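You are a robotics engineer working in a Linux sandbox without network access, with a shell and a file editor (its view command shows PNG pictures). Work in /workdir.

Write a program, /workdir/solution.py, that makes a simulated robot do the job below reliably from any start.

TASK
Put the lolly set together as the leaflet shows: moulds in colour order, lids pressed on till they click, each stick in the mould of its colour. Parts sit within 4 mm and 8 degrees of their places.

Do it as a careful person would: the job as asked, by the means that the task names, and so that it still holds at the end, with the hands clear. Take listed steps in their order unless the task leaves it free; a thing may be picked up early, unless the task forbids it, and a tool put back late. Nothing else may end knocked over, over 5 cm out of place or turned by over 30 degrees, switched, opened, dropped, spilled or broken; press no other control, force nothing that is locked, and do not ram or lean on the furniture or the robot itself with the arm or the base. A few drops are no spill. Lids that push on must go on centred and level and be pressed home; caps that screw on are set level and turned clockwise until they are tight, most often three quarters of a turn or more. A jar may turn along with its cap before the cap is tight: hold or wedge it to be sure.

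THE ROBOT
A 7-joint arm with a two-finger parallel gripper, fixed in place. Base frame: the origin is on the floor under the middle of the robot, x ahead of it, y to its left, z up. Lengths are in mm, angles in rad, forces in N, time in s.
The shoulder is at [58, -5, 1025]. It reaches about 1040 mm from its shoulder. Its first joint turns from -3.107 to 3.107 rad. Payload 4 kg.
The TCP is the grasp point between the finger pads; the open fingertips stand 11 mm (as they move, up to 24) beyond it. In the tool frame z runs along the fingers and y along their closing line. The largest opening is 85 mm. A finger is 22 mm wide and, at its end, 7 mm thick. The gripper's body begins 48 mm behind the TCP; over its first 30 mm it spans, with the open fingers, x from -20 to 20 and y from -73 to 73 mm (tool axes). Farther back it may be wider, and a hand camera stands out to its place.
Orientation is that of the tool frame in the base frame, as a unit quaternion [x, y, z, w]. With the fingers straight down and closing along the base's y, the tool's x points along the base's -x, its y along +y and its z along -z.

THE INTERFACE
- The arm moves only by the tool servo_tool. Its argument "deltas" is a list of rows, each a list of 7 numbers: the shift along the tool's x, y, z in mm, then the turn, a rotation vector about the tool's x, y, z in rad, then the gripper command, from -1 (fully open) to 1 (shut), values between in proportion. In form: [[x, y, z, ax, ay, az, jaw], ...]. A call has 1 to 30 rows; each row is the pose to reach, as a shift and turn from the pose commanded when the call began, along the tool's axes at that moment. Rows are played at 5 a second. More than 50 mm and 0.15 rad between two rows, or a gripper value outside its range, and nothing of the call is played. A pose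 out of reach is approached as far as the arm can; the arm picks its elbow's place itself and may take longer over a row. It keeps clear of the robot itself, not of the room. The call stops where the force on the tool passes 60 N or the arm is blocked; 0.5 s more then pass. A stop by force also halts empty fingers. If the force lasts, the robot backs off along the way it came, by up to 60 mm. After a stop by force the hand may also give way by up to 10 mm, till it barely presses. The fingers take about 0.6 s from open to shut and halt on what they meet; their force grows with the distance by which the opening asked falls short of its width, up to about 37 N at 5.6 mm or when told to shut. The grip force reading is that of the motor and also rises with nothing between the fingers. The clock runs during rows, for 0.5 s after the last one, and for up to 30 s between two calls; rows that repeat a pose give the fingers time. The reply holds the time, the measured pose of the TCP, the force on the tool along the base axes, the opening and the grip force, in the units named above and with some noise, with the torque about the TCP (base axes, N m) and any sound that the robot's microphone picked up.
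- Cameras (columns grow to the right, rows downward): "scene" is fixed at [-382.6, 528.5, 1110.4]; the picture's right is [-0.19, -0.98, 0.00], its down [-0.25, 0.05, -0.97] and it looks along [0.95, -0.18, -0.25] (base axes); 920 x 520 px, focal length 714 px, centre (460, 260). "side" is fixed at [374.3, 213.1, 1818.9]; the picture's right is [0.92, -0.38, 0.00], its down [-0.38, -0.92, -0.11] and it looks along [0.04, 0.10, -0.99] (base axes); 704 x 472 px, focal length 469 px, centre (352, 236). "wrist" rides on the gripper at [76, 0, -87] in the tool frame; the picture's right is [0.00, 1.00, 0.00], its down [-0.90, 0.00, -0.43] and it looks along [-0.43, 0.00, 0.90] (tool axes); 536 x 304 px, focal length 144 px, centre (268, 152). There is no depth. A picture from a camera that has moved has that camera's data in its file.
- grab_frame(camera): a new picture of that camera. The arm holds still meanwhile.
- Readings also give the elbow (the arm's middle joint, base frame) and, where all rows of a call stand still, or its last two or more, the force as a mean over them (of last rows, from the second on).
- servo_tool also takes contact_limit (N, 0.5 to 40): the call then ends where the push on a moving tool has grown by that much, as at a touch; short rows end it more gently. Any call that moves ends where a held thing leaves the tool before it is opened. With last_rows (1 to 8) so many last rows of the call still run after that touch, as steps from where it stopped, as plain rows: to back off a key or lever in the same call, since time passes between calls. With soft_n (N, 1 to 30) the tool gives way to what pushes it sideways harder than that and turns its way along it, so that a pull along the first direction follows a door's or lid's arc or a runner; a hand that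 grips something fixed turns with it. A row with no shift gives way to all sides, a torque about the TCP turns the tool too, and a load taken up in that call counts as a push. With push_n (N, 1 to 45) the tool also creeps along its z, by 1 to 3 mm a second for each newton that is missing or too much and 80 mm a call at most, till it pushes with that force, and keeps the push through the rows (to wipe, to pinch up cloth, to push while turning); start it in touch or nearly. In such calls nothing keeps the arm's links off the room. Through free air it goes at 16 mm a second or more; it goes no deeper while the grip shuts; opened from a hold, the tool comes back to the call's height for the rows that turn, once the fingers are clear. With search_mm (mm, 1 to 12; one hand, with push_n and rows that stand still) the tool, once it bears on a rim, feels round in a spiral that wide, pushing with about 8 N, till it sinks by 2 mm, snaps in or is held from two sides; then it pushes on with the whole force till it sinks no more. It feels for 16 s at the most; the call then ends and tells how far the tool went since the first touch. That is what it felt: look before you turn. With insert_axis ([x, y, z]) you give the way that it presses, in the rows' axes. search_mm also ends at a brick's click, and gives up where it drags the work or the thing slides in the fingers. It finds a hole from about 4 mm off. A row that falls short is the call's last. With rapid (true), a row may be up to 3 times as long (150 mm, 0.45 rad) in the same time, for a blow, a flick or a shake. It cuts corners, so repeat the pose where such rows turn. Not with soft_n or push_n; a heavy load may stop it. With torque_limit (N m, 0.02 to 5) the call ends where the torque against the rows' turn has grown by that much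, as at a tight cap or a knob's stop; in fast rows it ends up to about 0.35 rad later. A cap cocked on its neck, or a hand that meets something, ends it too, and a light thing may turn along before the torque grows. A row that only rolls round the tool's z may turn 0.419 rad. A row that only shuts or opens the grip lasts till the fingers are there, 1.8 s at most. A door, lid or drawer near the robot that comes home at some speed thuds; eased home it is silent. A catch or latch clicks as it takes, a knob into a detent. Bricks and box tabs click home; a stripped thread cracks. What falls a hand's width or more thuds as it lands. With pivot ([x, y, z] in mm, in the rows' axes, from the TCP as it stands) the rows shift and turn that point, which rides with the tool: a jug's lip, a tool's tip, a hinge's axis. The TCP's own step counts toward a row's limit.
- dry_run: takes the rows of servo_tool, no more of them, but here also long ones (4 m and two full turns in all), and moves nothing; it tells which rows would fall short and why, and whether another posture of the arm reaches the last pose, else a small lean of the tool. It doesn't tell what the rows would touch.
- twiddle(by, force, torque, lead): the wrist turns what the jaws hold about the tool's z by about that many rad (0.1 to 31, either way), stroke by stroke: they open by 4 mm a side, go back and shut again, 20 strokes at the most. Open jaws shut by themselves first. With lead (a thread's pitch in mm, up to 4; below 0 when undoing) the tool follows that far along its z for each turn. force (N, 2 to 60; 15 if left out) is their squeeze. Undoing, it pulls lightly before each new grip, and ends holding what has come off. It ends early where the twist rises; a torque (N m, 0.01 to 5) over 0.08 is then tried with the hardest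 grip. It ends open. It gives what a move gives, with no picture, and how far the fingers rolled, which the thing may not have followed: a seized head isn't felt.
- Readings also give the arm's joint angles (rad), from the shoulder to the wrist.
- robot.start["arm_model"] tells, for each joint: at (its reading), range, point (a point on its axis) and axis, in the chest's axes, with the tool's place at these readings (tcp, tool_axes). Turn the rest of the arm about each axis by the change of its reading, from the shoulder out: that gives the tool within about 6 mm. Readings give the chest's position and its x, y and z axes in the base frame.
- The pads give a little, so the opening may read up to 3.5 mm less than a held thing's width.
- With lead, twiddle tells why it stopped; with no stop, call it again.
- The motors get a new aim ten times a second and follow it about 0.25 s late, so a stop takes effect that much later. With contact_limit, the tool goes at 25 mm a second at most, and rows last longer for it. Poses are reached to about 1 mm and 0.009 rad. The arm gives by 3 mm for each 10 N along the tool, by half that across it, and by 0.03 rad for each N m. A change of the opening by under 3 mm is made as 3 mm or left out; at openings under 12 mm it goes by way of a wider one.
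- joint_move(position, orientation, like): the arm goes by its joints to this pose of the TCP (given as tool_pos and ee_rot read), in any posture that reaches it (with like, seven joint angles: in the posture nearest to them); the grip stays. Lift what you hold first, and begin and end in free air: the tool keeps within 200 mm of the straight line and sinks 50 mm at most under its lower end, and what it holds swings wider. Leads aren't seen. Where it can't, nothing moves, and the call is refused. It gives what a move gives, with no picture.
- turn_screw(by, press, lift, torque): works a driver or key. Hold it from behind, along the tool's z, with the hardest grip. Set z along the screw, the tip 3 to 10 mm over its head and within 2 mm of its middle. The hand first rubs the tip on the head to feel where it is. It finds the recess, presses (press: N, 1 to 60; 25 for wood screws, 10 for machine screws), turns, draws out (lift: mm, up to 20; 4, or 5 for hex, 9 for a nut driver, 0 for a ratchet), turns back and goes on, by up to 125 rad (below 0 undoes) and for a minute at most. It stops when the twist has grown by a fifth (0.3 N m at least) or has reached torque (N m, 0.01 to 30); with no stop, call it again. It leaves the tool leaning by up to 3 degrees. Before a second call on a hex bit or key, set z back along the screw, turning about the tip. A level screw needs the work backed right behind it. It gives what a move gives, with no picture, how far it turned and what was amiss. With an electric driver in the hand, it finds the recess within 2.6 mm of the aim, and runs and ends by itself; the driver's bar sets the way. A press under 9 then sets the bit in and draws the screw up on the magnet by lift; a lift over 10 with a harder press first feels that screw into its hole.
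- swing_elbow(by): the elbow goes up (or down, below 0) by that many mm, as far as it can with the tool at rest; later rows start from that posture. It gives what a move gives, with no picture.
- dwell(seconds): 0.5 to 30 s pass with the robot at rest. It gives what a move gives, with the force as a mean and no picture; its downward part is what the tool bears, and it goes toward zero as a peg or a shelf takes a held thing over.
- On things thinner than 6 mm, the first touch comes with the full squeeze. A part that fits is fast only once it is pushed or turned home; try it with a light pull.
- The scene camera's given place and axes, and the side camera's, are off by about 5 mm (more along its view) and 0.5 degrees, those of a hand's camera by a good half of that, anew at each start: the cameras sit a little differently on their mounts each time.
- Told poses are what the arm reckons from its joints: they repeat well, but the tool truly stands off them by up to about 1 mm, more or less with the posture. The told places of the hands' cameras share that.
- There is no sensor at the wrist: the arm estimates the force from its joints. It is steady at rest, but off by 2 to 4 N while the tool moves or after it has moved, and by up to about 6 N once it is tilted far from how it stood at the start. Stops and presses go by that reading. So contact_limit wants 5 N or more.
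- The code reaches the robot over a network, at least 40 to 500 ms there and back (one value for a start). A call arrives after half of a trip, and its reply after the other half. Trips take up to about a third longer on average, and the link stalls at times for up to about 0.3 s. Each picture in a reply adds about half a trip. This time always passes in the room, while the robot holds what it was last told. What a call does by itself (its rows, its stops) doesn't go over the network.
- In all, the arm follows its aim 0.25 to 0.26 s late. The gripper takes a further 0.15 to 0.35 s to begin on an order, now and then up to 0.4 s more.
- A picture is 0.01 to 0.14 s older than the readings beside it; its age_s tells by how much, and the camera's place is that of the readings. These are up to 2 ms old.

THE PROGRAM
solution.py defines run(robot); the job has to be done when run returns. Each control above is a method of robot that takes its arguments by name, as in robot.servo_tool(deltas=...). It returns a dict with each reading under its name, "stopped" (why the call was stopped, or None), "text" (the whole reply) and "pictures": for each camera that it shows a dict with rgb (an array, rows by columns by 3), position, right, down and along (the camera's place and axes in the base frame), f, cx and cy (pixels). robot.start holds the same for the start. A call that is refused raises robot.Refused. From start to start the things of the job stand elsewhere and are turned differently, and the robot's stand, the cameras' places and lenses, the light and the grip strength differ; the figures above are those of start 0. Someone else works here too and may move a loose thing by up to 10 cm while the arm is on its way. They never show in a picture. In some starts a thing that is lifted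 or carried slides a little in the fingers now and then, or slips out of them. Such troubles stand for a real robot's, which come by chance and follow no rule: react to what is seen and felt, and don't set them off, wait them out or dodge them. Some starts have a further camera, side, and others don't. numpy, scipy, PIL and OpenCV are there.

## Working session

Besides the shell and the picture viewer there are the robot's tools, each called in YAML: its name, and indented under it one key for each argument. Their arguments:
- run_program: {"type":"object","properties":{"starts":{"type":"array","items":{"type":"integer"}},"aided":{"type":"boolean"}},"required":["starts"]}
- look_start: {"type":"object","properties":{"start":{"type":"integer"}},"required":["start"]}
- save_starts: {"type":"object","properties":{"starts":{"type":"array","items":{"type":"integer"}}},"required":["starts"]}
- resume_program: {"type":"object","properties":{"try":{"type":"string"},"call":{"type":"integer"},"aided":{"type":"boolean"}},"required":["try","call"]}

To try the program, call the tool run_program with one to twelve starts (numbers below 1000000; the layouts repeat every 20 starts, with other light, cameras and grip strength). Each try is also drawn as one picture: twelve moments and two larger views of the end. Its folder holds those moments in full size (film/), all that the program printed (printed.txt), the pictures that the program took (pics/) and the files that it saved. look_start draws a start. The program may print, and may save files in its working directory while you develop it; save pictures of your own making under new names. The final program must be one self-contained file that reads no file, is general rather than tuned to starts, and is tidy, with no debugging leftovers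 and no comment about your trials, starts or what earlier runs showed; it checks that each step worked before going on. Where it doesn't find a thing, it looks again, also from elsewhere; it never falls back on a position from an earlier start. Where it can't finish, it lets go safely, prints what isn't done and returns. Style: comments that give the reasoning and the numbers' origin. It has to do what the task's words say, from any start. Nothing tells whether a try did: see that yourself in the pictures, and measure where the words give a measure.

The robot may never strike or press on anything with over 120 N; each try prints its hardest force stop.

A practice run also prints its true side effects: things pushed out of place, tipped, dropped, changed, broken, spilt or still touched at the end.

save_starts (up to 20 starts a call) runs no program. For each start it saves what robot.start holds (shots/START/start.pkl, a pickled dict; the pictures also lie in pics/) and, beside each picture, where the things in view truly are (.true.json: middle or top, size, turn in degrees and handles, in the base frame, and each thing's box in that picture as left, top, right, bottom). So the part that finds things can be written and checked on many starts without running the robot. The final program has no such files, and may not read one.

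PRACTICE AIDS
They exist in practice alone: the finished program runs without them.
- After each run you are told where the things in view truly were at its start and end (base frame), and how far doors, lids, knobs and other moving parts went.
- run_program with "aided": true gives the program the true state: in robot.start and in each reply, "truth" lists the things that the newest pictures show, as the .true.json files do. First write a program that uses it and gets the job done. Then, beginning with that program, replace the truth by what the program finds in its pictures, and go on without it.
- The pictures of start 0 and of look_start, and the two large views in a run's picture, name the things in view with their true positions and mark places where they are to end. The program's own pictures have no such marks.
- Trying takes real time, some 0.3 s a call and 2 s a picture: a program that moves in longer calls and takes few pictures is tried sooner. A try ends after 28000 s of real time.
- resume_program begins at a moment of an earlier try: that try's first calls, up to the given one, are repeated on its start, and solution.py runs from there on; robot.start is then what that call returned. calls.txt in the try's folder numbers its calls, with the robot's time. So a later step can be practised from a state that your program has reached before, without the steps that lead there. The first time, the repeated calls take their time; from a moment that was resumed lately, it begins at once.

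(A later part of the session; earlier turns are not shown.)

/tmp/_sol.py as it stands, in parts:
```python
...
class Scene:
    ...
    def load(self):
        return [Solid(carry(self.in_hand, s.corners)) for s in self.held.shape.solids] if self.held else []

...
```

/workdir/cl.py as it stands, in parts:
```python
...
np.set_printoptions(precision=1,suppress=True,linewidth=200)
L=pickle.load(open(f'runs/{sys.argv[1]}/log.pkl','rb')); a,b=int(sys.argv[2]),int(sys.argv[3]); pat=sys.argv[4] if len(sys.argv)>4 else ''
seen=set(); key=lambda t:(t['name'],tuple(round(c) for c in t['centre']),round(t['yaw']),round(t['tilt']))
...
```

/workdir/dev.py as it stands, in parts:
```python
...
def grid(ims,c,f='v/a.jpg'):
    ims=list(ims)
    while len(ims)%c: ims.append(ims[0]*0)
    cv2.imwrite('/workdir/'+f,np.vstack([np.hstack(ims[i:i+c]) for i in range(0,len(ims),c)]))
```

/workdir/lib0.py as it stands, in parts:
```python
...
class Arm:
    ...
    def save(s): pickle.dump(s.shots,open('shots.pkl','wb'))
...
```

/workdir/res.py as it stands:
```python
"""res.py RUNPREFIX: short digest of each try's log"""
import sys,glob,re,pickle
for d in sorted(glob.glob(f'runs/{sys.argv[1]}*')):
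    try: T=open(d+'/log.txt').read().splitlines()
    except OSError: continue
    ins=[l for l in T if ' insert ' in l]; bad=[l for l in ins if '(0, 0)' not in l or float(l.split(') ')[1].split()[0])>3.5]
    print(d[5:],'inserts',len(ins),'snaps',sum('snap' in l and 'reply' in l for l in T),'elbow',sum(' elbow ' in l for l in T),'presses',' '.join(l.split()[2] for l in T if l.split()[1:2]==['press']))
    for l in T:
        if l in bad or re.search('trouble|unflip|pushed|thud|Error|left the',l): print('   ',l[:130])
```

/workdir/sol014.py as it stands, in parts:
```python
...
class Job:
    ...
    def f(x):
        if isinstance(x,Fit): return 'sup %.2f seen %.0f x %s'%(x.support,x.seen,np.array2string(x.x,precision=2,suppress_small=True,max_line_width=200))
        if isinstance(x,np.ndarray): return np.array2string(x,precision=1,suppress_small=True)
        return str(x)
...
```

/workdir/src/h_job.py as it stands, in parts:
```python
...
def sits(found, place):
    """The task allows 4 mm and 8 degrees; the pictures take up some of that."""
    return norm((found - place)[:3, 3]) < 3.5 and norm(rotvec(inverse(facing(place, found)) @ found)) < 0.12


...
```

```bash
cd /workdir && python cl.py 018_start28 304 328 '' j | cut -c1-190; awk '$1>=313 && $1<=327' runs/018_start28/log.txt | cut -c1-220
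```

```text
304 servo 1  [483.4 382.  889.5] z[0.0, 0.0, -1.0] w12 F[-1. -1.  1.] J[ 0.9  0.8  0.3  1.3 -0.2  1.1 -0.2]  
305 servo 6  [483.7 382.1 960.4] z[0.0, 0.0, -1.0] w12 F[-1. -1.  0.] J[ 0.9  0.7  0.3  1.2 -0.2  1.3 -0.2]  
      ('drip lid', (484, 381, 839), 113, 0)
306 servo 15  [544.1 237.1 963.7] z[0.0, -0.0, -1.0] w12 F[-0.  0.  0.] J[ 0.7  0.6  0.4  1.3 -0.2  1.3  0.1]  
      ('green lolly stick', (545, 238, 913), -67, 0)
307 grab_     
308 servo 2  [545.3 236.3 955.5] z[-0.0, -0.0, -1.0] w12 F[-1. -0.  0.] J[ 0.7  0.6  0.4  1.3 -0.2  1.3  0.1]  
      ('green lolly stick', (546, 237, 905), -67, 0)
309 servo 14 6 [544.3 235.9 889.7] z[0.0, 0.0, -1.0] w12 F[-0. -1.  4.] J[ 0.6  0.7  0.3  1.4 -0.2  1.1  0.1]  
      ('green lolly stick', (545, 236, 839), -67, 0)
310 servo 2  [544.2 235.8 889.7] z[-0.0, -0.0, -1.0] w12 F[-0. -0.  2.] J[ 0.6  0.7  0.3  1.4 -0.2  1.1  0.1]  
311 servo 1  [543.9 235.8 890. ] z[-0.0, -0.0, -1.0] w29 F[-0. -0.  1.] J[ 0.6  0.7  0.3  1.4 -0.2  1.1  0.1]  
312 servo 5  [543.8 235.7 935.1] z[0.0, -0.0, -1.0] w29 F[-0.  0.  0.] J[ 0.6  0.6  0.3  1.3 -0.2  1.2  0.1]  
313 grab_     
314 servo 1  [543.7 235.7 935.1] z[-0.0, -0.0, -1.0] w29 F[-0.  0.  0.] J[ 0.6  0.6  0.3  1.3 -0.2  1.2  0.1]  
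315 servo 10  [714.9 116.3 893.9] z[-0.0, 0.0, -1.0] w29 F[-1. -1.  1.] J[ 0.2  1.   0.2  0.7 -0.2  1.4  0.7]  
316 grab_     
317 servo 3  [713.7 117.2 876.9] z[-0.0, -0.0, -1.0] w29 F[-1.  0.  0.] J[ 0.3  1.   0.2  0.8 -0.2  1.4  0.7]  
318 servo 2 7 [713.2 116.8 869.4] z[0.0, 0.0, -1.0] w29 F[-2.  1.  0.] J[ 0.3  1.   0.2  0.8 -0.2  1.4  0.7]  
319 servo 4 7 [713.6 116.8 849.4] z[0.0, 0.0, -1.0] w29 F[-1.  1.  1.] J[ 0.3  1.   0.2  0.8 -0.2  1.3  0.7]  
320 servo 1  [713.8 116.6 849.4] z[0.0, 0.0, -1.0] w12 F[-1.  0.  1.] J[ 0.3  1.   0.2  0.8 -0.2  1.3  0.7]  
321 servo 5  [713.3 116.8 894.9] z[0.0, 0.0, -1.0] w12 F[-1. -0. -0.] J[ 0.2  1.   0.2  0.7 -0.2  1.4  0.7]  
      ('red lolly stick', (714, 117, 827), -45, 1)
322 servo 29  [484.7 380.1 962.9] z[0.0, 0.0, -1.0] w12 F[-1.  1. -0.] J[ 0.9  0.7  0.3  1.2 -0.2  1.3 -0.2]  
      ('red lolly mould', (484, 378, 797), 113, 16) 
      ('red lolly stick', (469, 372, 895), -67, 20) 
      ('orange lolly mould', (505, 334, 799), -67, 10) 
      ('orange lolly stick', (497, 332, 841), -67, 10) 
      ('drip lid', (498, 331, 841), -67, 10) 
      ('drip lid', (479, 390, 838), 113, 16)
323 grab_     
324 servo 5  [477.1 378.1 980.5] z[0.25, 0.11, -0.96] w12 F[ 1. -1.  0.] J[ 1.   0.5  0.4  1.5 -0.1  0.9 -0.3]  
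      ('red lolly stick', (479, 378, 910), -67, 5)
325 grab_     
326 servo 3  [473.6 380.8 972.1] z[0.25, 0.1, -0.96] w12 F[-1. -1.  0.] J[ 1.1  0.5  0.4  1.5 -0.1  0.9 -0.3]  
      ('red lolly stick', (476, 380, 902), -67, 5)
327 servo 14 6 [473.9 381.  971.1] z[0.25, 0.1, -0.96] w12 F[-1. -1.  1.] J[ 1.1  0.5  0.4  1.5 -0.1  0.9 -0.3] stopped in row 2: the force on the tool chang 
328 servo 2  [473.7 380.5 980.4] z[0.25, 0.11, -0.96] w12 F[-1. -0. -0.] J[ 1.   0.5  0.4  1.5 -0.1  0.9 -0.3]  
      ('red lolly stick', (476, 380, 910), -67, 5)
313 confirm green stick 1 sup 0.83 seen 30 x [-0.39 -0.54 -0.26 -0.    0.01 -0.01]
316 gone yellow stick 1 sup 0.57 seen 38 x [-0.67  0.33 -0.02 -0.02 -0.01 -0.01]
316 gone blue stick 1 sup 0.72 seen 37 x [-0.03  0.7  -0.49 -0.01 -0.   -0.  ]
316 confirm red stick 1 sup 0.86 seen 33 x [-1.32 -0.28  0.03 -0.02  0.   -0.02]
323 hand red stick sup 0.14 seen 59 x [-0.04 -0.04 -0.   -0.   -0.   -0.   -0.  ] | sup 0.15 seen 60 x [-0.06 -0.04 -0.02 -0.   -0.   -0.   -1.95]
323 hand red stick sup 0.14 seen 59 x [-0.04 -0.04 -0.   -0.   -0.   -0.   -0.  ] | sup 0.20 seen 59 x [-2.72 -0.02  0.38 -0.   -0.01 -0.    0.  ]
323 hand red stick sup 0.14 seen 59 x [-0.04 -0.04 -0.   -0.   -0.   -0.   -0.  ] | sup 0.18 seen 61 x [-2.72 -0.    0.66 -0.    0.   -0.    0.  ]
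323 hand red stick sup 0.14 seen 59 x [-0.04 -0.04 -0.   -0.   -0.   -0.   -0.  ] | sup 0.27 seen 45 x [-2.73 -0.02 -0.75  0.    0.02 -0.   -0.  ]
323 hand red stick sup 0.14 seen 59 x [-0.04 -0.04 -0.   -0.   -0.   -0.   -0.  ] | sup 0.18 seen 69 x [-3.76  0.02  1.65 -0.   -0.06  0.    0.01]
323 hand red stick sup 0.14 seen 59 x [-0.04 -0.04 -0.   -0.   -0.   -0.   -0.  ] | sup 0.27 seen 45 x [-1.92 -0.02 -1.37  0.    0.26 -0.   -0.  ]
323 hand red stick sup 0.14 seen 59 x [-0.04 -0.04 -0.   -0.   -0.   -0.   -0.  ] | sup 0.15 seen 76 x [-5.08  0.01  1.02 -0.   -0.09  0.    0.  ]
323 hand red stick sup 0.14 seen 59 x [-0.04 -0.04 -0.   -0.   -0.   -0.   -0.  ] | sup 0.20 seen 56 x [-2.72 -0.03  0.73 -0.    0.01 -0.    0.  ]
323 hand red stick sup 0.14 seen 59 x [-0.04 -0.04 -0.   -0.   -0.   -0.   -0.  ] | sup 0.29 seen 38 x [-4.02  0.   -1.34 -0.   -0.05 -0.   -0.  ]
323 hand red stick sup 0.14 seen 59 x [-0.04 -0.04 -0.   -0.   -0.   -0.   -0.  ] | sup 0.17 seen 68 x [-3.   -0.    1.31 -0.   -0.05  0.    0.  ]
323 hand red stick sup 0.14 seen 59 x [-0.04 -0.04 -0.   -0.   -0.   -0.   -0.  ] | sup 0.34 seen 24 x [ 0.58 -0.03  1.73 -0.   -0.01 -0.    0.01]
323 hand red stick sup 0.14 seen 59 x [-0.04 -0.04 -0.   -0.   -0.   -0.   -0.  ] | sup 0.17 seen 74 x [-4.02  0.03  1.41 -0.   -0.07  0.    0.01]
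323 hand red stick sup 0.14 seen 59 x [-0.04 -0.04 -0.   -0.   -0.   -0.   -0.  ] | sup 0.39 seen 37 x [ 1.57 -0.    6.55 -0.   -0.18 -0.    0.02]
323 hand red stick sup 0.14 seen 59 x [-0.04 -0.04 -0.   -0.   -0.   -0.   -0.  ] | sup 0.40 seen 34 x [ 0.15 -0.03  4.83 -0.   -0.02 -0.    0.02]
323 hand red stick sup 0.40 seen 34 x [ 0.15 -0.03  4.83 -0.   -0.02 -0.    0.02] | sup 0.27 seen 60 x [ 2.15  0.03  5.13 -0.   -0.    0.    0.02]
323 hand red stick sup 0.40 seen 34 x [ 0.15 -0.03  4.83 -0.   -0.02 -0.    0.02] | sup 0.50 seen 22 x [-1.7  -0.05  4.46  0.   -0.03 -0.    0.02]
323 hand red stick sup 0.40 seen 34 x [ 0.15 -0.03  4.83 -0.   -0.02 -0.    0.02] | sup 0.21 seen 71 x [ 1.67  0.03  4.49 -0.    0.04  0.    0.02]
323 hand red stick sup 0.40 seen 34 x [ 0.15 -0.03  4.83 -0.   -0.02 -0.    0.02] | sup 0.29 seen 50 x [-1.5  -0.01 -0.27  0.   -0.06 -0.   -0.  ]
323 hand red stick sup 0.40 seen 34 x [ 0.15 -0.03  4.83 -0.   -0.02 -0.    0.02] | sup 0.28 seen 47 x [ 0.4  -0.01  1.26 -0.    0.07  0.    0.  ]
323 hand red stick sup 0.40 seen 34 x [ 0.15 -0.03  4.83 -0.   -0.02 -0.    0.02] | sup 0.20 seen 71 x [-0.59  0.03  3.44 -0.    0.02  0.    0.01]
323 hand red stick sup 0.40 seen 34 x [ 0.15 -0.03  4.83 -0.   -0.02 -0.    0.02] | sup 0.20 seen 36 x [ 0.37  0.01  0.36 -0.    0.12 -0.    0.  ]
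323 hand red stick sup 0.40 seen 34 x [ 0.15 -0.03  4.83 -0.   -0.02 -0.    0.02] | sup 0.18 seen 78 x [-3.07  0.02  2.46 -0.    0.01  0.    0.01]
323 hand red stick sup 0.40 seen 34 x [ 0.15 -0.03  4.83 -0.   -0.02 -0.    0.02] | sup 0.23 seen 60 x [-1.99 -0.02 -1.49 -0.    0.06 -0.   -0.01]
323 hand red stick sup 0.40 seen 34 x [ 0.15 -0.03  4.83 -0.   -0.02 -0.    0.02] | sup 0.28 seen 48 x [-2.2   0.02 -2.7  -0.    0.08 -0.   -0.01]
323 hand red stick sup 0.40 seen 34 x [ 0.15 -0.03  4.83 -0.   -0.02 -0.    0.02] | sup 0.21 seen 69 x [-2.14 -0.   -0.51 -0.    0.01  0.   -0.  ]
323 hand red stick sup 0.40 seen 34 x [ 0.15 -0.03  4.83 -0.   -0.02 -0.    0.02] | sup 0.29 seen 39 x [-0.56  0.01  0.75 -0.    0.17 -0.    0.  ]
323 hand red stick sup 0.40 seen 34 x [ 0.15 -0.03  4.83 -0.   -0.02 -0.    0.02] | sup 0.22 seen 74 x [-3.46  0.    0.45 -0.   -0.1   0.    0.  ]
323 hand red stick sup 0.40 seen 34 x [ 0.15 -0.03  4.83 -0.   -0.02 -0.    0.02] | sup 0.24 seen 54 x [-0.84 -0.03 -0.02 -0.    0.03 -0.   -0.  ]
323 hand red stick sup 0.40 seen 34 x [ 0.15 -0.03  4.83 -0.   -0.02 -0.    0.02] | sup 0.30 seen 37 x [-1.34 -0.01 -0.73 -0.   -0.07 -0.   -0.  ]
323 hand red stick sup 0.40 seen 34 x [ 0.15 -0.03  4.83 -0.   -0.02 -0.    0.02] | sup 0.23 seen 62 x [-1.71 -0.01 -0.94 -0.   -0.08  0.   -0.  ]
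323 hand red stick sup 0.40 seen 34 x [ 0.15 -0.03  4.83 -0.   -0.02 -0.    0.02] | sup 0.40 seen 25 x [ 0.36 -0.01  1.93 -0.    0.03 -0.    0.01]
323 hand red stick sup 0.40 seen 34 x [ 0.15 -0.03  4.83 -0.   -0.02 -0.    0.02] | sup 0.19 seen 73 x [-1.03 -0.02  0.02 -0.   -0.05  0.    0.  ]
323 hand red stick sup 0.40 seen 34 x [ 0.15 -0.03  4.83 -0.   -0.02 -0.    0.02] | sup 0.15 seen 63 x [-5.2  -0.06 -1.55 -0.    0.06 -0.   -0.01]
323 hand red stick sup 0.40 seen 34 x [ 0.15 -0.03  4.83 -0.   -0.02 -0.    0.02] | sup 0.15 seen 45 x [-3.79 -0.03 -0.37 -0.    0.   -0.   -0.  ]
323 hand red stick sup 0.40 seen 34 x [ 0.15 -0.03  4.83 -0.   -0.02 -0.    0.02] | sup 0.16 seen 70 x [-7.24 -0.   -0.91 -0.   -0.13  0.   -0.  ]
323 hand red stick sup 0.40 seen 34 x [ 0.15 -0.03  4.83 -0.   -0.02 -0.    0.02] | sup 0.28 seen 23 x [-0.18 -0.1   1.32 -0.   -0.04 -0.    0.  ]
323 hand red stick sup 0.40 seen 34 x [ 0.15 -0.03  4.83 -0.   -0.02 -0.    0.02] | sup 0.05 seen 81 x [-0.88 -0.02  0.46 -0.    0.05  0.    0.  ]
323 hand red stick sup 0.40 seen 34 x [ 0.15 -0.03  4.83 -0.   -0.02 -0.    0.02] | sup 0.29 seen 35 x [ 0.2  -0.04  5.19 -0.   -0.28 -0.    0.02]
323 hand red stick sup 0.40 seen 34 x [ 0.15 -0.03  4.83 -0.   -0.02 -0.    0.02] | sup 0.25 seen 32 x [ 0.61 -0.07  3.36 -0.   -0.09 -0.    0.01]
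323 hand red stick sup 0.40 seen 34 x [ 0.15 -0.03  4.83 -0.   -0.02 -0.    0.02] | sup 0.21 seen 61 x [ 1.35  0.02  5.91 -0.   -0.05  0.    0.02]
323 hand red stick sup 0.40 seen 34 x [ 0.15 -0.03  4.83 -0.   -0.02 -0.    0.02] | sup 0.30 seen 22 x [-3.38 -0.03  4.7  -0.   -0.09 -0.    0.02]
323 hand red stick sup 0.40 seen 34 x [ 0.15 -0.03  4.83 -0.   -0.02 -0.    0.02] | sup 0.17 seen 75 x [ 1.8  -0.05  4.98 -0.   -0.   -0.    0.02]
323 hand red stick sup 0.40 seen 34 x [ 0.15 -0.03  4.83 -0.   -0.02 -0.    0.02] | sup 0.39 seen 35 x [-2.51 -0.02  3.81 -0.   -0.24 -0.    0.01]
323 hand red stick sup 0.40 seen 34 x [ 0.15 -0.03  4.83 -0.   -0.02 -0.    0.02] | sup 0.33 seen 33 x [-3.23 -0.02  1.74 -0.   -0.06 -0.    0.01]
323 hand red stick sup 0.40 seen 34 x [ 0.15 -0.03  4.83 -0.   -0.02 -0.    0.02] | sup 0.26 seen 60 x [-1.88  0.01  2.96 -0.   -0.02  0.    0.01]
323 hand red stick sup 0.40 seen 34 x [ 0.15 -0.03  4.83 -0.   -0.02 -0.    0.02] | sup 0.35 seen 27 x [-3.93 -0.03 -0.07  0.    0.02 -0.   -0.  ]
323 hand red stick sup 0.40 seen 34 x [ 0.15 -0.03  4.83 -0.   -0.02 -0.    0.02] | sup 0.19 seen 75 x [-1.59 -0.02  1.73 -0.    0.03 -0.    0.01]
325 hand red stick sup 0.43 seen 34 x [-0.05 -0.03 -0.01  0.   -0.   -0.   -0.  ] | sup 0.42 seen 34 x [-0.04 -0.03 -0.01  0.   -0.   -0.    0.09]
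325 rack  1 sup 0.61 seen 78 x [-0.01 -0.64  0.72  0.    0.   -0.    0.    0.    0.    0.  ]
325 base lid 1 sup 0.38 seen 37 x [-2.87  2.49  0.   -0.   -0.    0.01]
327 insert red stick (0, 0) 65.0 [-0.7 -1.1  0.7] 16.0
```

```bash
cd /workdir && cat t_sl.py; ls runs | cut -c1-3 | sort | uniq -c | tr '\n' ' '
```

```text
"""in-hand pose from truth during each hold"""
import dev,pickle,sys,numpy as np
from scipy.spatial.transform import Rotation as R
S=dev.load()
T=lambda r:S.pose(R.from_quat(r['ee_rot']).as_matrix(),r['tool_pos'])
for run in sys.argv[1:]:
    L=pickle.load(open(f'runs/{run}/log.pkl','rb')); hold=None; n_h=0
    for i,(n,k,r) in enumerate(L):
        if n!='servo_tool': continue
        w=r['gripper_width']; cmd=np.interp(-k['deltas'][-1][6],[-1,-.8,-.6,-.3,0,.5,1],[0,8.3,17.3,30.1,41.9,64,85.1])
        holding=w-cmd>4 and not k.get('contact_limit')
        if w-cmd<4:
            if hold and len(hold)>1:
                n_h+=1; p=np.array([h[2] for h in hold]); d=abs(p-p[0]).max()
                if d>2.2: print(run,hold[0][1],' '.join(f'{h[0]}:{h[2].round().astype(int).tolist()}t{h[3]:.0f}' for h in hold[:5]).replace(', ',','))
            hold=None
        if not holding: continue
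        a=T(r); near=[t for t in r.get('truth') or [] if 'rack' not in t['name'] and S.norm(np.array(t['centre'])-a[:3,3])<66]
        if hold: near=[t for t in near if t['name']==hold[0][1]]
        if not near: continue
        t=min(near,key=lambda t:S.norm(S.carry(S.inverse(a),t['centre'])*[1,3,.3]))
        hold=(hold or [])+[(i,t['name'],S.carry(S.inverse(a),t['centre']),t['tilt'])]
    print(run,n_h,'holds')
      1 002       1 003       1 004       2 005       6 006       1 007       1 008       1 009       8 010      12 011       3 012       2 013       4 014       4 015       1 016       4 017       8 018 
```

```bash
cd /workdir && python t_sl.py $(ls runs | grep -E '^01[0-8]') 2>&1 | cut -c1-190 | grep -v ' holds$' | head -70
```

```text
014_start17 red lolly mould 51:[1,0,52]t0 52:[0,-1,58]t0 53:[0,-1,59]t0 55:[0,0,59]t0 57:[1,0,59]t1
014_start17 green lolly stick 317:[1,0,55]t0 318:[1,-1,56]t0 319:[0,0,55]t0 321:[1,0,56]t8 323:[1,-1,55]t17
014_start19 red lolly mould 50:[2,-1,36]t0 51:[2,0,37]t0 52:[2,1,36]t1 54:[2,1,36]t1 56:[2,1,36]t0
014_start19 drip lid 146:[0,2,15]t0 147:[0,1,15]t0 148:[2,1,17]t0 150:[2,0,17]t0 152:[2,1,17]t1
014_start19 drip lid 171:[2,-2,14]t17 172:[2,-1,14]t17 173:[3,1,14]t0 175:[2,1,14]t0 177:[2,1,14]t0
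014_start19 drip lid 210:[0,-1,15]t0 211:[0,-1,15]t0 212:[2,1,16]t0 213:[2,1,16]t1 215:[3,1,15]t1
014_start19 drip lid 1562:[0,1,24]t0 1563:[1,1,23]t1 1564:[-1,1,27]t2 1566:[0,1,27]t2 1568:[0,1,27]t1
014_start4 yellow lolly mould 108:[-26,0,18]t88 109:[-27,0,19]t88 110:[-26,1,19]t84 112:[-26,1,19]t83 114:[-26,0,18]t84
014_start4 yellow lolly mould 161:[-32,-1,27]t88 162:[-31,0,27]t88 163:[-32,1,28]t68 164:[-31,0,28]t1 166:[-32,0,28]t1
014_start4 red lolly stick 847:[0,0,49]t1 848:[1,0,50]t1 849:[1,0,50]t1 851:[1,1,49]t11 853:[1,0,50]t11
015_start10 yellow lolly mould 125:[0,1,48]t0 126:[0,0,48]t0 127:[-1,0,43]t0 129:[0,0,43]t0 131:[0,0,43]t0
015_start10 yellow lolly stick 383:[0,0,53]t0 384:[-1,0,55]t0 385:[0,-1,55]t0 387:[0,-1,55]t0 389:[0,-1,55]t0
015_start19 yellow lolly mould 87:[27,-1,16]t88 88:[28,0,16]t88 90:[25,1,17]t89 92:[25,0,17]t90 94:[25,1,16]t88
015_start19 yellow lolly mould 107:[25,-1,39]t88 108:[25,-1,40]t88 110:[23,2,41]t17 111:[22,2,41]t3 113:[22,1,41]t3
015_start19 drip lid 178:[-1,1,15]t0 179:[-1,1,15]t0 180:[1,1,14]t0 182:[1,1,15]t2 185:[1,1,15]t2
015_start19 drip lid 199:[2,-2,14]t16 200:[1,-2,15]t16 202:[3,1,15]t1 204:[2,1,14]t0 206:[1,1,15]t0
015_start19 drip lid 246:[0,-1,15]t0 247:[0,-1,14]t0 248:[2,1,15]t0 249:[2,1,14]t0 251:[2,1,15]t0
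Traceback (most recent call last):
  File "/workdir/t_sl.py", line 7, in <module>
    L=pickle.load(open(f'runs/{run}/log.pkl','rb')); hold=None; n_h=0
                  ~~~~^^^^^^^^^^^^^^^^^^^^^^^^^^^^
FileNotFoundError: [Errno 2] No such file or directory: 'runs/016_start0/log.pkl'
```

```bash
cd /workdir && python t_sl.py $(ls runs | grep -E '^01[78]') 2>&1 | cut -c1-190 | head -70; python res.py 017 | grep -c 'left the'; for r in runs/01[3-8]*; do grep -H 'reply.*left the' $r/log.txt 2>/dev/null| cut -c1-90; done
```

```text
017_start13 drip lid 122:[0,0,15]t0 123:[0,0,15]t0 125:[0,0,19]t1 127:[0,0,19]t0 129:[0,0,19]t0
017_start13 18 holds
017_start14 17 holds
017_start19 orange lolly mould 73:[1,-2,34]t0 74:[0,-1,34]t0 75:[1,0,34]t0 77:[2,1,34]t0
017_start19 yellow lolly mould 159:[26,-2,40]t88 160:[26,-1,41]t88 162:[24,1,42]t16 163:[23,2,42]t1 165:[24,1,42]t3
017_start19 drip lid 230:[0,1,14]t0 231:[0,1,14]t0 232:[2,1,17]t0 234:[2,1,17]t0 236:[2,1,17]t0
017_start19 drip lid 255:[1,-2,14]t16 256:[1,-2,14]t16 258:[2,1,15]t0 260:[2,0,14]t1 263:[2,1,15]t0
017_start19 drip lid 295:[0,-1,14]t0 296:[0,-2,14]t0 297:[2,1,14]t1 298:[2,0,14]t0 300:[2,1,15]t0
017_start19 drip lid 350:[1,1,18]t0 351:[-3,1,18]t9
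017_start19 yellow lolly stick 456:[1,1,49]t0 457:[1,1,49]t0 458:[-1,1,49]t0 460:[-1,1,49]t0 462:[-1,2,49]t0
017_start19 21 holds
017_start4 blue lolly mould 137:[1,0,36]t1 138:[2,0,36]t1 139:[0,0,31]t2 141:[-1,0,30]t1 143:[0,1,31]t1
017_start4 18 holds
018_start20 15 holds
018_start21 orange lolly mould 60:[-2,0,42]t0 61:[-1,1,42]t0 62:[0,1,42]t0 64:[1,1,42]t0 66:[0,1,42]t0
018_start21 orange lolly stick 237:[-9,2,48]t1 238:[-9,2,48]t0 239:[-7,0,48]t0 240:[-7,-1,49]t0 242:[-7,0,48]t0
018_start21 15 holds
018_start26 yellow lolly mould 81:[-28,0,17]t82 82:[-26,0,22]t98 83:[-25,0,26]t119 86:[-24,0,26]t119 87:[-25,0,27]t120
018_start26 3 holds
018_start27 yellow lolly mould 80:[21,-1,37]t88 81:[18,0,38]t85 82:[18,0,37]t33 83:[19,0,37]t2 85:[18,0,38]t2
018_start27 drip lid 229:[1,0,16]t0 230:[1,-1,17]t0 232:[1,1,17]t0 234:[0,0,16]t0 236:[1,0,16]t0
018_start27 blue lolly stick 342:[0,1,49]t0 343:[0,1,49]t0 344:[0,0,51]t0 346:[0,0,51]t1
018_start27 16 holds
018_start28 green lolly stick 249:[-3,0,47]t1 250:[-3,-1,47]t1 251:[-4,-1,50]t0 252:[-4,-1,50]t0 254:[-4,0,51]t0
018_start28 red lolly stick 806:[8,0,47]t1 807:[8,1,48]t0 808:[8,0,48]t0 809:[9,0,48]t0 811:[9,0,47]t1
018_start28 red lolly stick 948:[-20,0,46]t90 949:[-20,0,46]t90 950:[-19,0,46]t14 951:[-19,1,46]t1 953:[-20,0,46]t1
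018_start28 yellow lolly stick 1431:[7,0,53]t0 1432:[8,1,53]t0 1433:[8,0,55]t0 1435:[8,0,55]t1 1437:[8,0,56]t1
018_start28 yellow lolly stick 1717:[8,1,46]t1 1718:[8,1,47]t1 1719:[10,0,49]t0 1721:[10,1,50]t1 1723:[10,1,49]t1
018_start28 30 holds
018_start30 drip lid 591:[3,-1,16]t180 592:[3,-1,15]t180 593:[3,-1,15]t175 595:[3,-1,15]t173 597:[2,0,16]t173
018_start30 drip lid 692:[1,-1,17]t180 693:[2,-1,16]t180 694:[1,-1,16]t180 696:[1,-1,16]t178 698:[2,0,16]t178
018_start30 drip lid 915:[-1,-1,20]t180 916:[0,-1,20]t180 917:[-1,1,20]t179 919:[-1,0,20]t179 921:[-1,0,19]t180
018_start30 drip lid 1229:[-1,0,19]t169 1230:[-1,0,19]t169 1231:[0,0,19]t174 1233:[-1,0,19]t174 1235:[-1,0,19]t175
018_start30 drip lid 1511:[2,0,22]t180 1512:[1,0,22]t180 1513:[1,0,22]t171 1515:[1,0,22]t172 1517:[1,0,22]t172
018_start30 drip lid 1622:[-1,-1,22]t180 1623:[0,0,22]t180 1624:[0,0,21]t180 1626:[0,0,22]t180 1628:[0,1,22]t180
018_start30 drip lid 1727:[-3,-1,21]t180 1728:[-3,0,21]t180 1730:[-3,0,22]t180 1732:[-2,0,21]t180 1734:[-2,0,22]t180
018_start30 drip lid 1837:[0,-1,19]t180 1838:[0,0,18]t180 1839:[0,-1,18]t180 1841:[0,0,19]t178 1843:[0,0,18]t178
018_start30 drip lid 1906:[0,0,19]t180 1907:[-1,0,19]t180 1908:[0,0,19]t180 1910:[0,0,18]t179 1912:[0,0,19]t179
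018_start30 drip lid 2111:[-1,-1,21]t180 2112:[-1,-1,21]t180 2113:[-1,0,23]t180 2115:[-1,0,23]t180 2117:[-1,0,23]t180
018_start30 35 holds
018_start36 yellow lolly mould 118:[-1,0,37]t0 119:[-1,0,37]t0 120:[-1,0,32]t0 122:[-1,0,32]t0 124:[-1,0,32]t0
018_start36 drip lid 188:[1,0,15]t0 189:[0,0,15]t0 190:[1,0,18]t0 192:[1,0,18]t0 195:[0,-1,18]t0
018_start36 drip lid 269:[1,0,14]t0 270:[1,0,14]t0 271:[1,0,17]t0 273:[1,0,17]t1 275:[0,0,18]t1
018_start36 orange lolly stick 324:[-8,0,48]t1 325:[-8,0,48]t0 326:[-8,0,51]t0 327:[-8,0,51]t0 329:[-8,0,50]t0
018_start36 18 holds
018_start37 17 holds
10
runs/014_start10/log.txt:80   reply stopped in row 5: the held thing left the tool; the co
runs/014_start4/log.txt:73   reply stopped in row 5: the held thing left the tool; the com
runs/014_start4/log.txt:274   reply stopped in row 12: the held thing left the tool; the c
runs/015_start10/log.txt:201   reply stopped in row 7: the held thing left the tool; the c
runs/017_start13/log.txt:197   reply stopped in row 8: the held thing left the tool; the c
runs/017_start19/log.txt:91   reply stopped in row 14: the held thing left the tool; the c
runs/017_start19/log.txt:352   reply stopped in row 1: the held thing left the tool; the c
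runs/017_start4/log.txt:81   reply stopped in row 6: the held thing left the tool; the com
runs/017_start4/log.txt:227   reply stopped in row 21: the held thing left the tool; the c
runs/018_start27/log.txt:272   reply stopped in row 14: the held thing left the tool; the 
runs/018_start28/log.txt:90   reply stopped in row 5: the held thing left the tool; the co
runs/018_start28/log.txt:657   reply stopped in row 6: the held thing left the tool; the c
runs/018_start28/log.txt:893   reply stopped in row 10: the held thing left the tool; the 
runs/018_start28/log.txt:1062   reply stopped in row 5: the held thing left the tool; the 
runs/018_start28/log.txt:1783   reply stopped in row 9: the held thing left the tool; the 
runs/018_start30/log.txt:234   reply stopped in row 6: the held thing left the tool; the c
runs/018_start30/log.txt:496   reply stopped in row 14: the held thing left the tool; the 
runs/018_start30/log.txt:1188   reply stopped in row 5: the held thing left the tool; the 
runs/018_start30/log.txt:1472   reply stopped in row 8: the held thing left the tool; the 
runs/018_start36/log.txt:230   reply stopped in row 5: the held thing left the tool; the c
```

```bash
cd /workdir && python cl.py 018_start26 0 0 'mould' | cut -c1-190; python cl.py 018_start26 72 86 '' | cut -c1-190; awk '$1>=72 && $1<=85' runs/018_start26/log.txt | cut -c1-200 | head -30; ls runs/018_start26 runs/018_start26/pics | head -30
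```

```text
0 start   [ 401.7  223.9 1100.3] z[0.0, 0.0, -1.0] w85 F[0. 0. 0.]  
      ('red lolly mould', (253, 421, 793), 41, 0) 
      ('orange lolly mould', (374, 555, 793), -95, 0) 
      ('yellow lolly mould', (457, 455, 756), -19, 82) 
      ('green lolly mould', (130, 580, 785), 104, 0) 
      ('blue lolly mould', (188, 486, 793), 147, 0)
72 servo 1  [507.2 296.8 845. ] z[-0.0, 0.0, -1.0] w66 F[-1.  0.  1.]  
73 servo 5  [506.7 297.2 890. ] z[-0.0, 0.0, -1.0] w66 F[-0.  1. -1.]  
74 grab_     
75 servo 1  [506.6 297.1 889.7] z[-0.0, 0.0, -1.0] w60 F[-0.  1. -1.]  
76 servo 11  [437.9 473.9 814.2] z[0.12, -0.09, -0.99] w60 F[-0. -0. -1.]  
77 grab_     
78 servo 3  [436.9 475.5 797.2] z[0.13, -0.09, -0.99] w60 F[-0.  0.  1.]  
79 servo 2 7 [436.3 475.8 790. ] z[0.13, -0.09, -0.99] w60 F[0. 1. 1.]  
80 servo 4 7 [436.3 476.4 769.3] z[0.13, -0.09, -0.99] w60 F[-1.  1.  1.]  
81 servo 1  [437.1 476.3 769.5] z[0.13, -0.08, -0.99] w44 F[-1.  0.  0.]  
      ('yellow lolly mould', (458, 455, 757), -23, 82)
82 servo 5  [435.6 475.8 813.1] z[0.12, -0.07, -0.99] w44 F[-3.  0. -5.]  
      ('yellow lolly mould', (456, 455, 795), 119, 98)
83 servo 21  [430.6 581.  797.4] z[-0.04, 0.0, -1.0] w44 F[ 0. -2.  2.]  
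      ('yellow lolly mould', (405, 581, 772), 1, 119) 
      ('green lolly mould', (19, 1438, 26), 142, 71) 
      ('blue lolly mould', (157, 539, 793), 167, 0)
84 grab_     
      ('green lolly mould', (16, 1447, 15), 51, 89)
85 dwell   [430.6 581.3 797.4] z[-0.04, 0.0, -1.0] w44 F[ 1. -2.  2.]  
      ('green lolly mould', (13, 1454, 11), 127, 88)
86 servo 2  [429.4 581.4 815.2] z[-0.04, 0.0, -1.0] w44 F[-1.  0. -2.]  
      ('yellow lolly mould', (404, 582, 790), 1, 119)
74 confirm orange mould 1 sup 0.60 seen 63 x [0.18 0.03 0.19 0.01 0.   0.  ]
77 gone rack 1 sup 0.59 seen 24 x [ 0.24 -0.84  0.76  0.01 -0.01  0.01]
77 gone green mould 1 sup 0.00 seen 0 x [0. 0. 0. 0. 0. 0.]
77 gone blue mould 1 sup 0.00 seen 0 x [0. 0. 0. 0. 0. 0.]
77 confirm yellow mould 1 sup 0.63 seen 63 x [-1.58  1.79  0.24  0.01 -0.    0.  ]
83   reply None ['heard: thud']
84 hand yellow mould sup 0.06 seen 59 x [-0.   -0.08  0.01  0.    0.   -0.    0.  ] | sup 0.04 seen 58 x [ 0.01  0.01 -0.02 -0.    0.    0.   -2.07]
84 hand yellow mould sup 0.06 seen 59 x [-0.   -0.08  0.01  0.    0.   -0.    0.  ] | sup 0.48 seen 49 x [-4.22  0.   -3.06  0.    0.68 -0.   -0.01]
84 trouble there is no place for the yellow mould
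runs/018_start26:
calls.txt
film
film.png
log.pkl
log.txt
pics
printed.txt
solution.py

runs/018_start26/pics:
000_scene.json
000_scene.png
000_side.json
000_side.png
000_wrist.json
000_wrist.png
002_wrist.json
002_wrist.png
005_wrist.json
005_wrist.png
007_wrist.json
007_wrist.png
010_wrist.json
010_wrist.png
012_wrist.json
012_wrist.png
015_wrist.json
015_wrist.png
017_wrist.json
```

```bash
cd /workdir && cat dev.py; python - <<'E'
import dev
from PIL import Image
d='runs/018_start26/pics/'
import os
print([f for f in sorted(os.listdir(d)) if f.endswith('png')][18:32])
a=Image.open(d+'000_scene.png'); b=Image.open(d+'000_side.png'); c=Image.open(d+'077_wrist.png'); e=Image.open(d+'084_wrist.png')
W=Image.new('RGB',(1624,520+456)); W.paste(a,(0,0)); W.paste(b,(920,0)); W.paste(c.resize((804,456)),(0,520)); W.paste(e.resize((804,456)),(810,520)); W.save('v/a.jpg',quality=85)
E
```

```text
import pickle,glob,sys,os,time
def load(*mods):
    src=''.join(open(f'/workdir/src/{m}.py').read() for m in mods) if mods else ''.join(open(f).read() for f in sorted(glob.glob('/workdir/src/*.py')))
    open('/tmp/_sol.py','w').write(src+'\ndef LOG(*a): pass\n'); sys.path.insert(0,'/tmp'); sys.modules.pop('_sol',None); sys.dont_write_bytecode=True
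    import _sol; return _sol
def things(shots):
    th={}
    for s in shots:
        for t in s['truth'] or []: th[(t['name'],tuple(t['centre']))]=t
    return list(th.values())
import numpy as np
np.set_printoptions(precision=2,suppress=True,linewidth=200)
import cv2
def views_of(S,shots,M=np.eye(4)):
    g=np.mean([S.white_balance(s['pic']['rgb']) for s in shots[:3]],0)
    E0=S.pose(np.array([[0,-.9028,-.4301],[1,0,0],[0,-.4301,.9028]]),[76.3,0,-86.7])
    vs=[S.View(s['pic'],g,S.pose(S.camera_pose(s['pic'])[:3,:3]@E0[:3,:3].T,s['at'][:3,3]),s['w'],E0@M) for s in shots]
    for v,s in zip(vs,shots): v.raw=s['pic']['rgb']; v.tag=s.get('tag')
    return vs
def tpose(S,t): return S.flat_pose(*t['centre'],np.radians(t['yaw']))
def overlay(S,v,items,k=4,pad=14,size=None):
    im=cv2.resize(v.raw[:,:,::-1],None,fx=k,fy=k,interpolation=cv2.INTER_CUBIC); pts=[]
    for shape,label,T,*o in items:
        e=S.find_edges(shape,label,v,T,o[0] if o else (),1.2)
        pts.append(v.pixels(S.carry(T,shape.corners)))
        if not e: continue
        uv=v.pixels(S.carry(T,e[0]))
        for a,b,f in zip(uv,e[2],e[3]):
            cv2.circle(im,tuple(int(x) for x in (a+.5)*k),1,(255,0,255) if f>0.3 and np.linalg.norm(a-b)<0.7 else (255,255,0),-1)
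    pts=np.vstack(pts)
    if size:
        c=((pts.min(0)+pts.max(0))/2*k); return cv2.getRectSubPix(im,size,(float(np.clip(c[0],0,im.shape[1])),float(np.clip(c[1],0,im.shape[0]))))
    return im
def grid(ims,c,f='v/a.jpg'):
    ims=list(ims)
    while len(ims)%c: ims.append(ims[0]*0)
    cv2.imwrite('/workdir/'+f,np.vstack([np.hstack(ims[i:i+c]) for i in range(0,len(ims),c)]))
['044_wrist.png', '047_wrist.png', '049_wrist.png', '053_wrist.png', '057_wrist.png', '066_wrist.png', '073_wrist.png', '076_wrist.png', '085_wrist.png', '092_wrist.png', '096_wrist.png', '1000_wrist.png', '1002_wrist.png', '1004_wrist.png']Traceback (most recent call last):
  File "<stdin>", line 6, in <module>
    fp = builtins.open(filename, "rb")
FileNotFoundError: [Errno 2] No such file or directory: 'runs/018_start26/pics/077_wrist.png'
```

```bash
cd /workdir && cat > pic.py <<'E'
"""pic.py run call[,call..] [scale] : wrist pictures of those calls -> v/a.jpg ; 's' = scene, 'd' = side"""
import sys,pickle,cv2,numpy as np,dev
L=pickle.load(open(f'runs/{sys.argv[1]}/log.pkl','rb')); k=float(sys.argv[3]) if len(sys.argv)>3 else 1.5
ims=[]
for c in sys.argv[2].split(','):
    p=L[0][2]['pictures'][{'s':'scene','d':'side'}[c]] if c in 'sd' else L[int(c)][2]['pictures']['wrist']
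    im=cv2.resize(p['rgb'][:,:,::-1],(int(536*k),int(304*k)),interpolation=cv2.INTER_CUBIC); cv2.putText(im,c,(5,20),0,.7,(0,0,255),2); ims.append(im)
dev.grid(ims,min(len(ims),max(1,int(1700/(536*k)))))
E
python pic.py 018_start26 s,d,77,84
```

```text
(no output)
```

View /workdir/v/a.jpg

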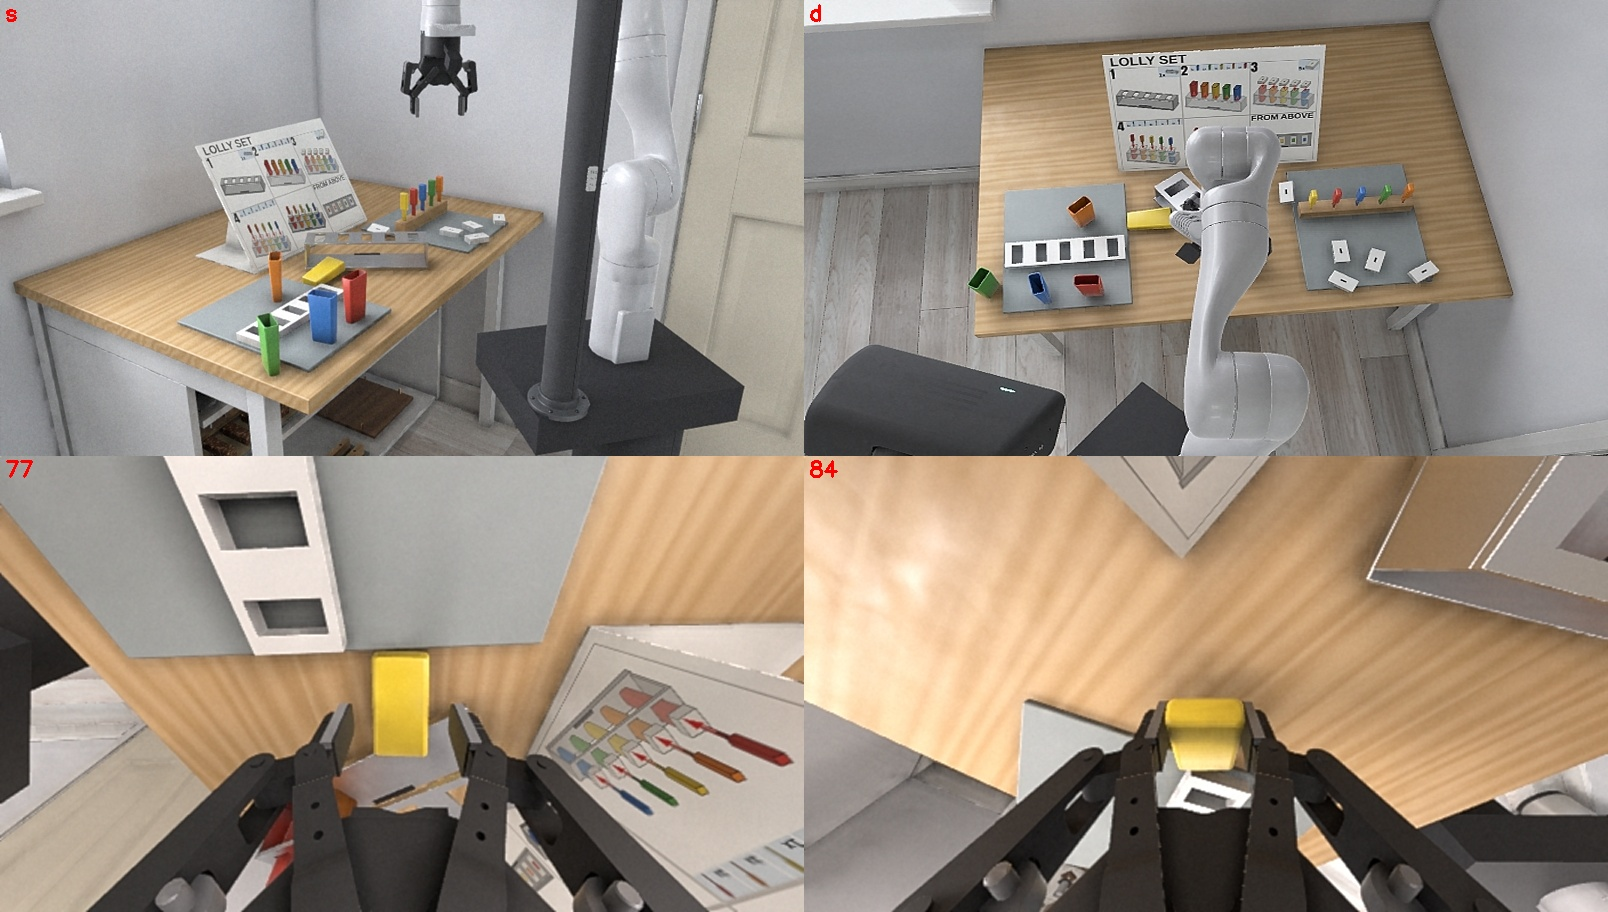

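```bash
cd /workdir && python res.py 018_start27 | cut -c1-140| head; python cl.py 018_start27 268 275 '' | cut -c1-190;  python res.py 018_start30 | grep -v ' insert ' | cut -c1-140| head -24; python cl.py 018_start30 230 236 '' | cut -c1-190; python cl.py 018_start30 492 498 '' | cut -c1-190
```

```text
018_start27 inserts 16 snaps 5 elbow 11 presses 14 14 24 14 14 24 14
    235 insert lid (0, 0) 7.4 [-0.1  0.6  1.5] 4.0
    272   reply stopped in row 14: the held thing left the tool; the commanded pose is now the measured one []
    272 trouble the arm stopped on its way: stopped in row 14: the held thing left the tool; the commanded pose is now the measured on
    350 trouble the orange stick can't be taken
    381 trouble the orange stick can't be taken
    402 trouble the orange stick can't be taken
268 servo 2 7 [721.7 134.2 871.3] z[-0.0, -0.0, -1.0] w29 F[ 0.  0. -0.]  
269 servo 4 7 [721.2 134.4 850.7] z[-0.0, -0.0, -1.0] w29 F[2. 0. 0.]  
270 servo 1  [721.3 134.4 851.2] z[-0.0, -0.0, -1.0] w12 F[2. 0. 0.]  
271 servo 5  [721.4 134.5 896.1] z[-0.0, -0.0, -1.0] w12 F[ 2. -0. -1.]  
      ('orange lolly stick', (721, 133, 845), -41, 0)
272 servo 30  [681.8 282.5 880.6] z[0.0, -0.0, -1.0] w2 F[1. 0. 0.] stopped in row 14: the held thing left the to 
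      ('orange lolly stick', (666, 255, 754), 159, 86)
273 dwell   [681.7 282.3 880.5] z[0.0, -0.0, -1.0] w2 F[1. 1. 0.]  
      ('orange lolly stick', (665, 255, 754), -138, 90)
274 servo 2  [681.5 282.3 901. ] z[0.0, -0.0, -1.0] w2 F[ 1.  0. -1.]  
275 servo 4  [ 663.3  274.  1019.9] z[0.0, -0.0, -1.0] w2 F[ 2.  0. -0.]  
018_start30 inserts 159 snaps 4 elbow 47 presses 14 14 14 24 14 24
    234   reply stopped in row 6: the held thing left the tool; the commanded pose is now the measured one []
    234 trouble the arm stopped on its way: stopped in row 6: the held thing left the tool; the commanded pose is now the measured one
    269 trouble the lid is not where it was
    355 trouble the lid can't be found
    387 trouble the lid can't be taken
    420 trouble the lid is not where it was
    455 trouble the lid is not where it was
    496   reply stopped in row 14: the held thing left the tool; the commanded pose is now the measured one []
    496 trouble the arm stopped on its way: stopped in row 14: the held thing left the tool; the commanded pose is now the measured on
    549 pushed lid [ 20.2 -22.2   0. ] [ 0.2 -0.1  0.2] [-1.8 -0.7  1.6]
    551 trouble the lid did not go where it was pushed
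    653 trouble the lid does not go in
    754 trouble the lid does not go in
    775 trouble there is no place for the lid
    878 trouble the lid does not go in
    977 trouble the lid does not go in
    1155 trouble the lid does not go in
    1176 trouble there is no place for the lid
    1188   reply stopped in row 5: the held thing left the tool; the commanded pose is now the measured one ['heard: thud']
    1188 trouble the arm stopped on its way: stopped in row 5: the held thing left the tool; the commanded pose is now the measured on
    1291 trouble the lid does not go in
    1312 trouble there is no place for the lid
    1333 trouble there is no place for the lid
230 servo 2 7 [612.5 126.2 791.5] z[0.12, 0.09, -0.99] w71 F[-1.  1.  1.]  
231 servo 4 7 [611.5 126.8 771. ] z[0.12, 0.09, -0.99] w71 F[-1. -1.  1.]  
232 servo 1  [611.8 126.7 771.1] z[0.12, 0.09, -0.99] w53 F[-0. -1.  2.]  
233 servo 5  [612.2 126.4 816.7] z[0.12, 0.09, -0.99] w53 F[ 0.  1. -0.]  
      ('drip lid', (615, 129, 801), -144, 0)
234 servo 15  [529.4 192.2 822.7] z[0.14, 0.08, -0.99] w44 F[ 0. -0. -0.] stopped in row 6: the held thing left the too 
      ('drip lid', (606, 179, 755), 42, 180)
235 dwell   [529.3 192.  822.9] z[0.13, 0.09, -0.99] w44 F[ 0.  0. -0.]  
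236 servo 2  [529.  192.3 842.6] z[0.13, 0.09, -0.99] w44 F[0. 0. 2.]  
492 servo 2 7 [643.2 187.5 868.8] z[-0.0, -0.0, -1.0] w28 F[0. 1. 1.]  
493 servo 4 7 [643.2 187.4 849.1] z[-0.0, -0.0, -1.0] w28 F[0. 1. 1.]  
494 servo 1  [643.5 187.3 850. ] z[0.0, 0.0, -1.0] w12 F[ 2. -1.  1.]  
495 servo 5  [643.6 187.4 894.3] z[-0.0, 0.0, -1.0] w12 F[-2.  1.  1.]  
      ('red lolly stick', (644, 188, 845), -45, 0)
496 servo 21  [592.4 318.6 964.7] z[-0.0, 0.0, -1.0] w3 F[0. 0. 1.] stopped in row 14: the held thing left the to 
      ('red lolly stick', (556, 275, 750), 111, 89)
497 dwell   [592.3 318.7 964.7] z[-0.0, 0.0, -1.0] w3 F[1. 0. 1.]  
      ('red lolly stick', (557, 273, 750), 108, 90)
498 servo 2  [592.  319.1 985.3] z[-0.0, 0.0, -1.0] w3 F[-1. -0.  0.]  
```

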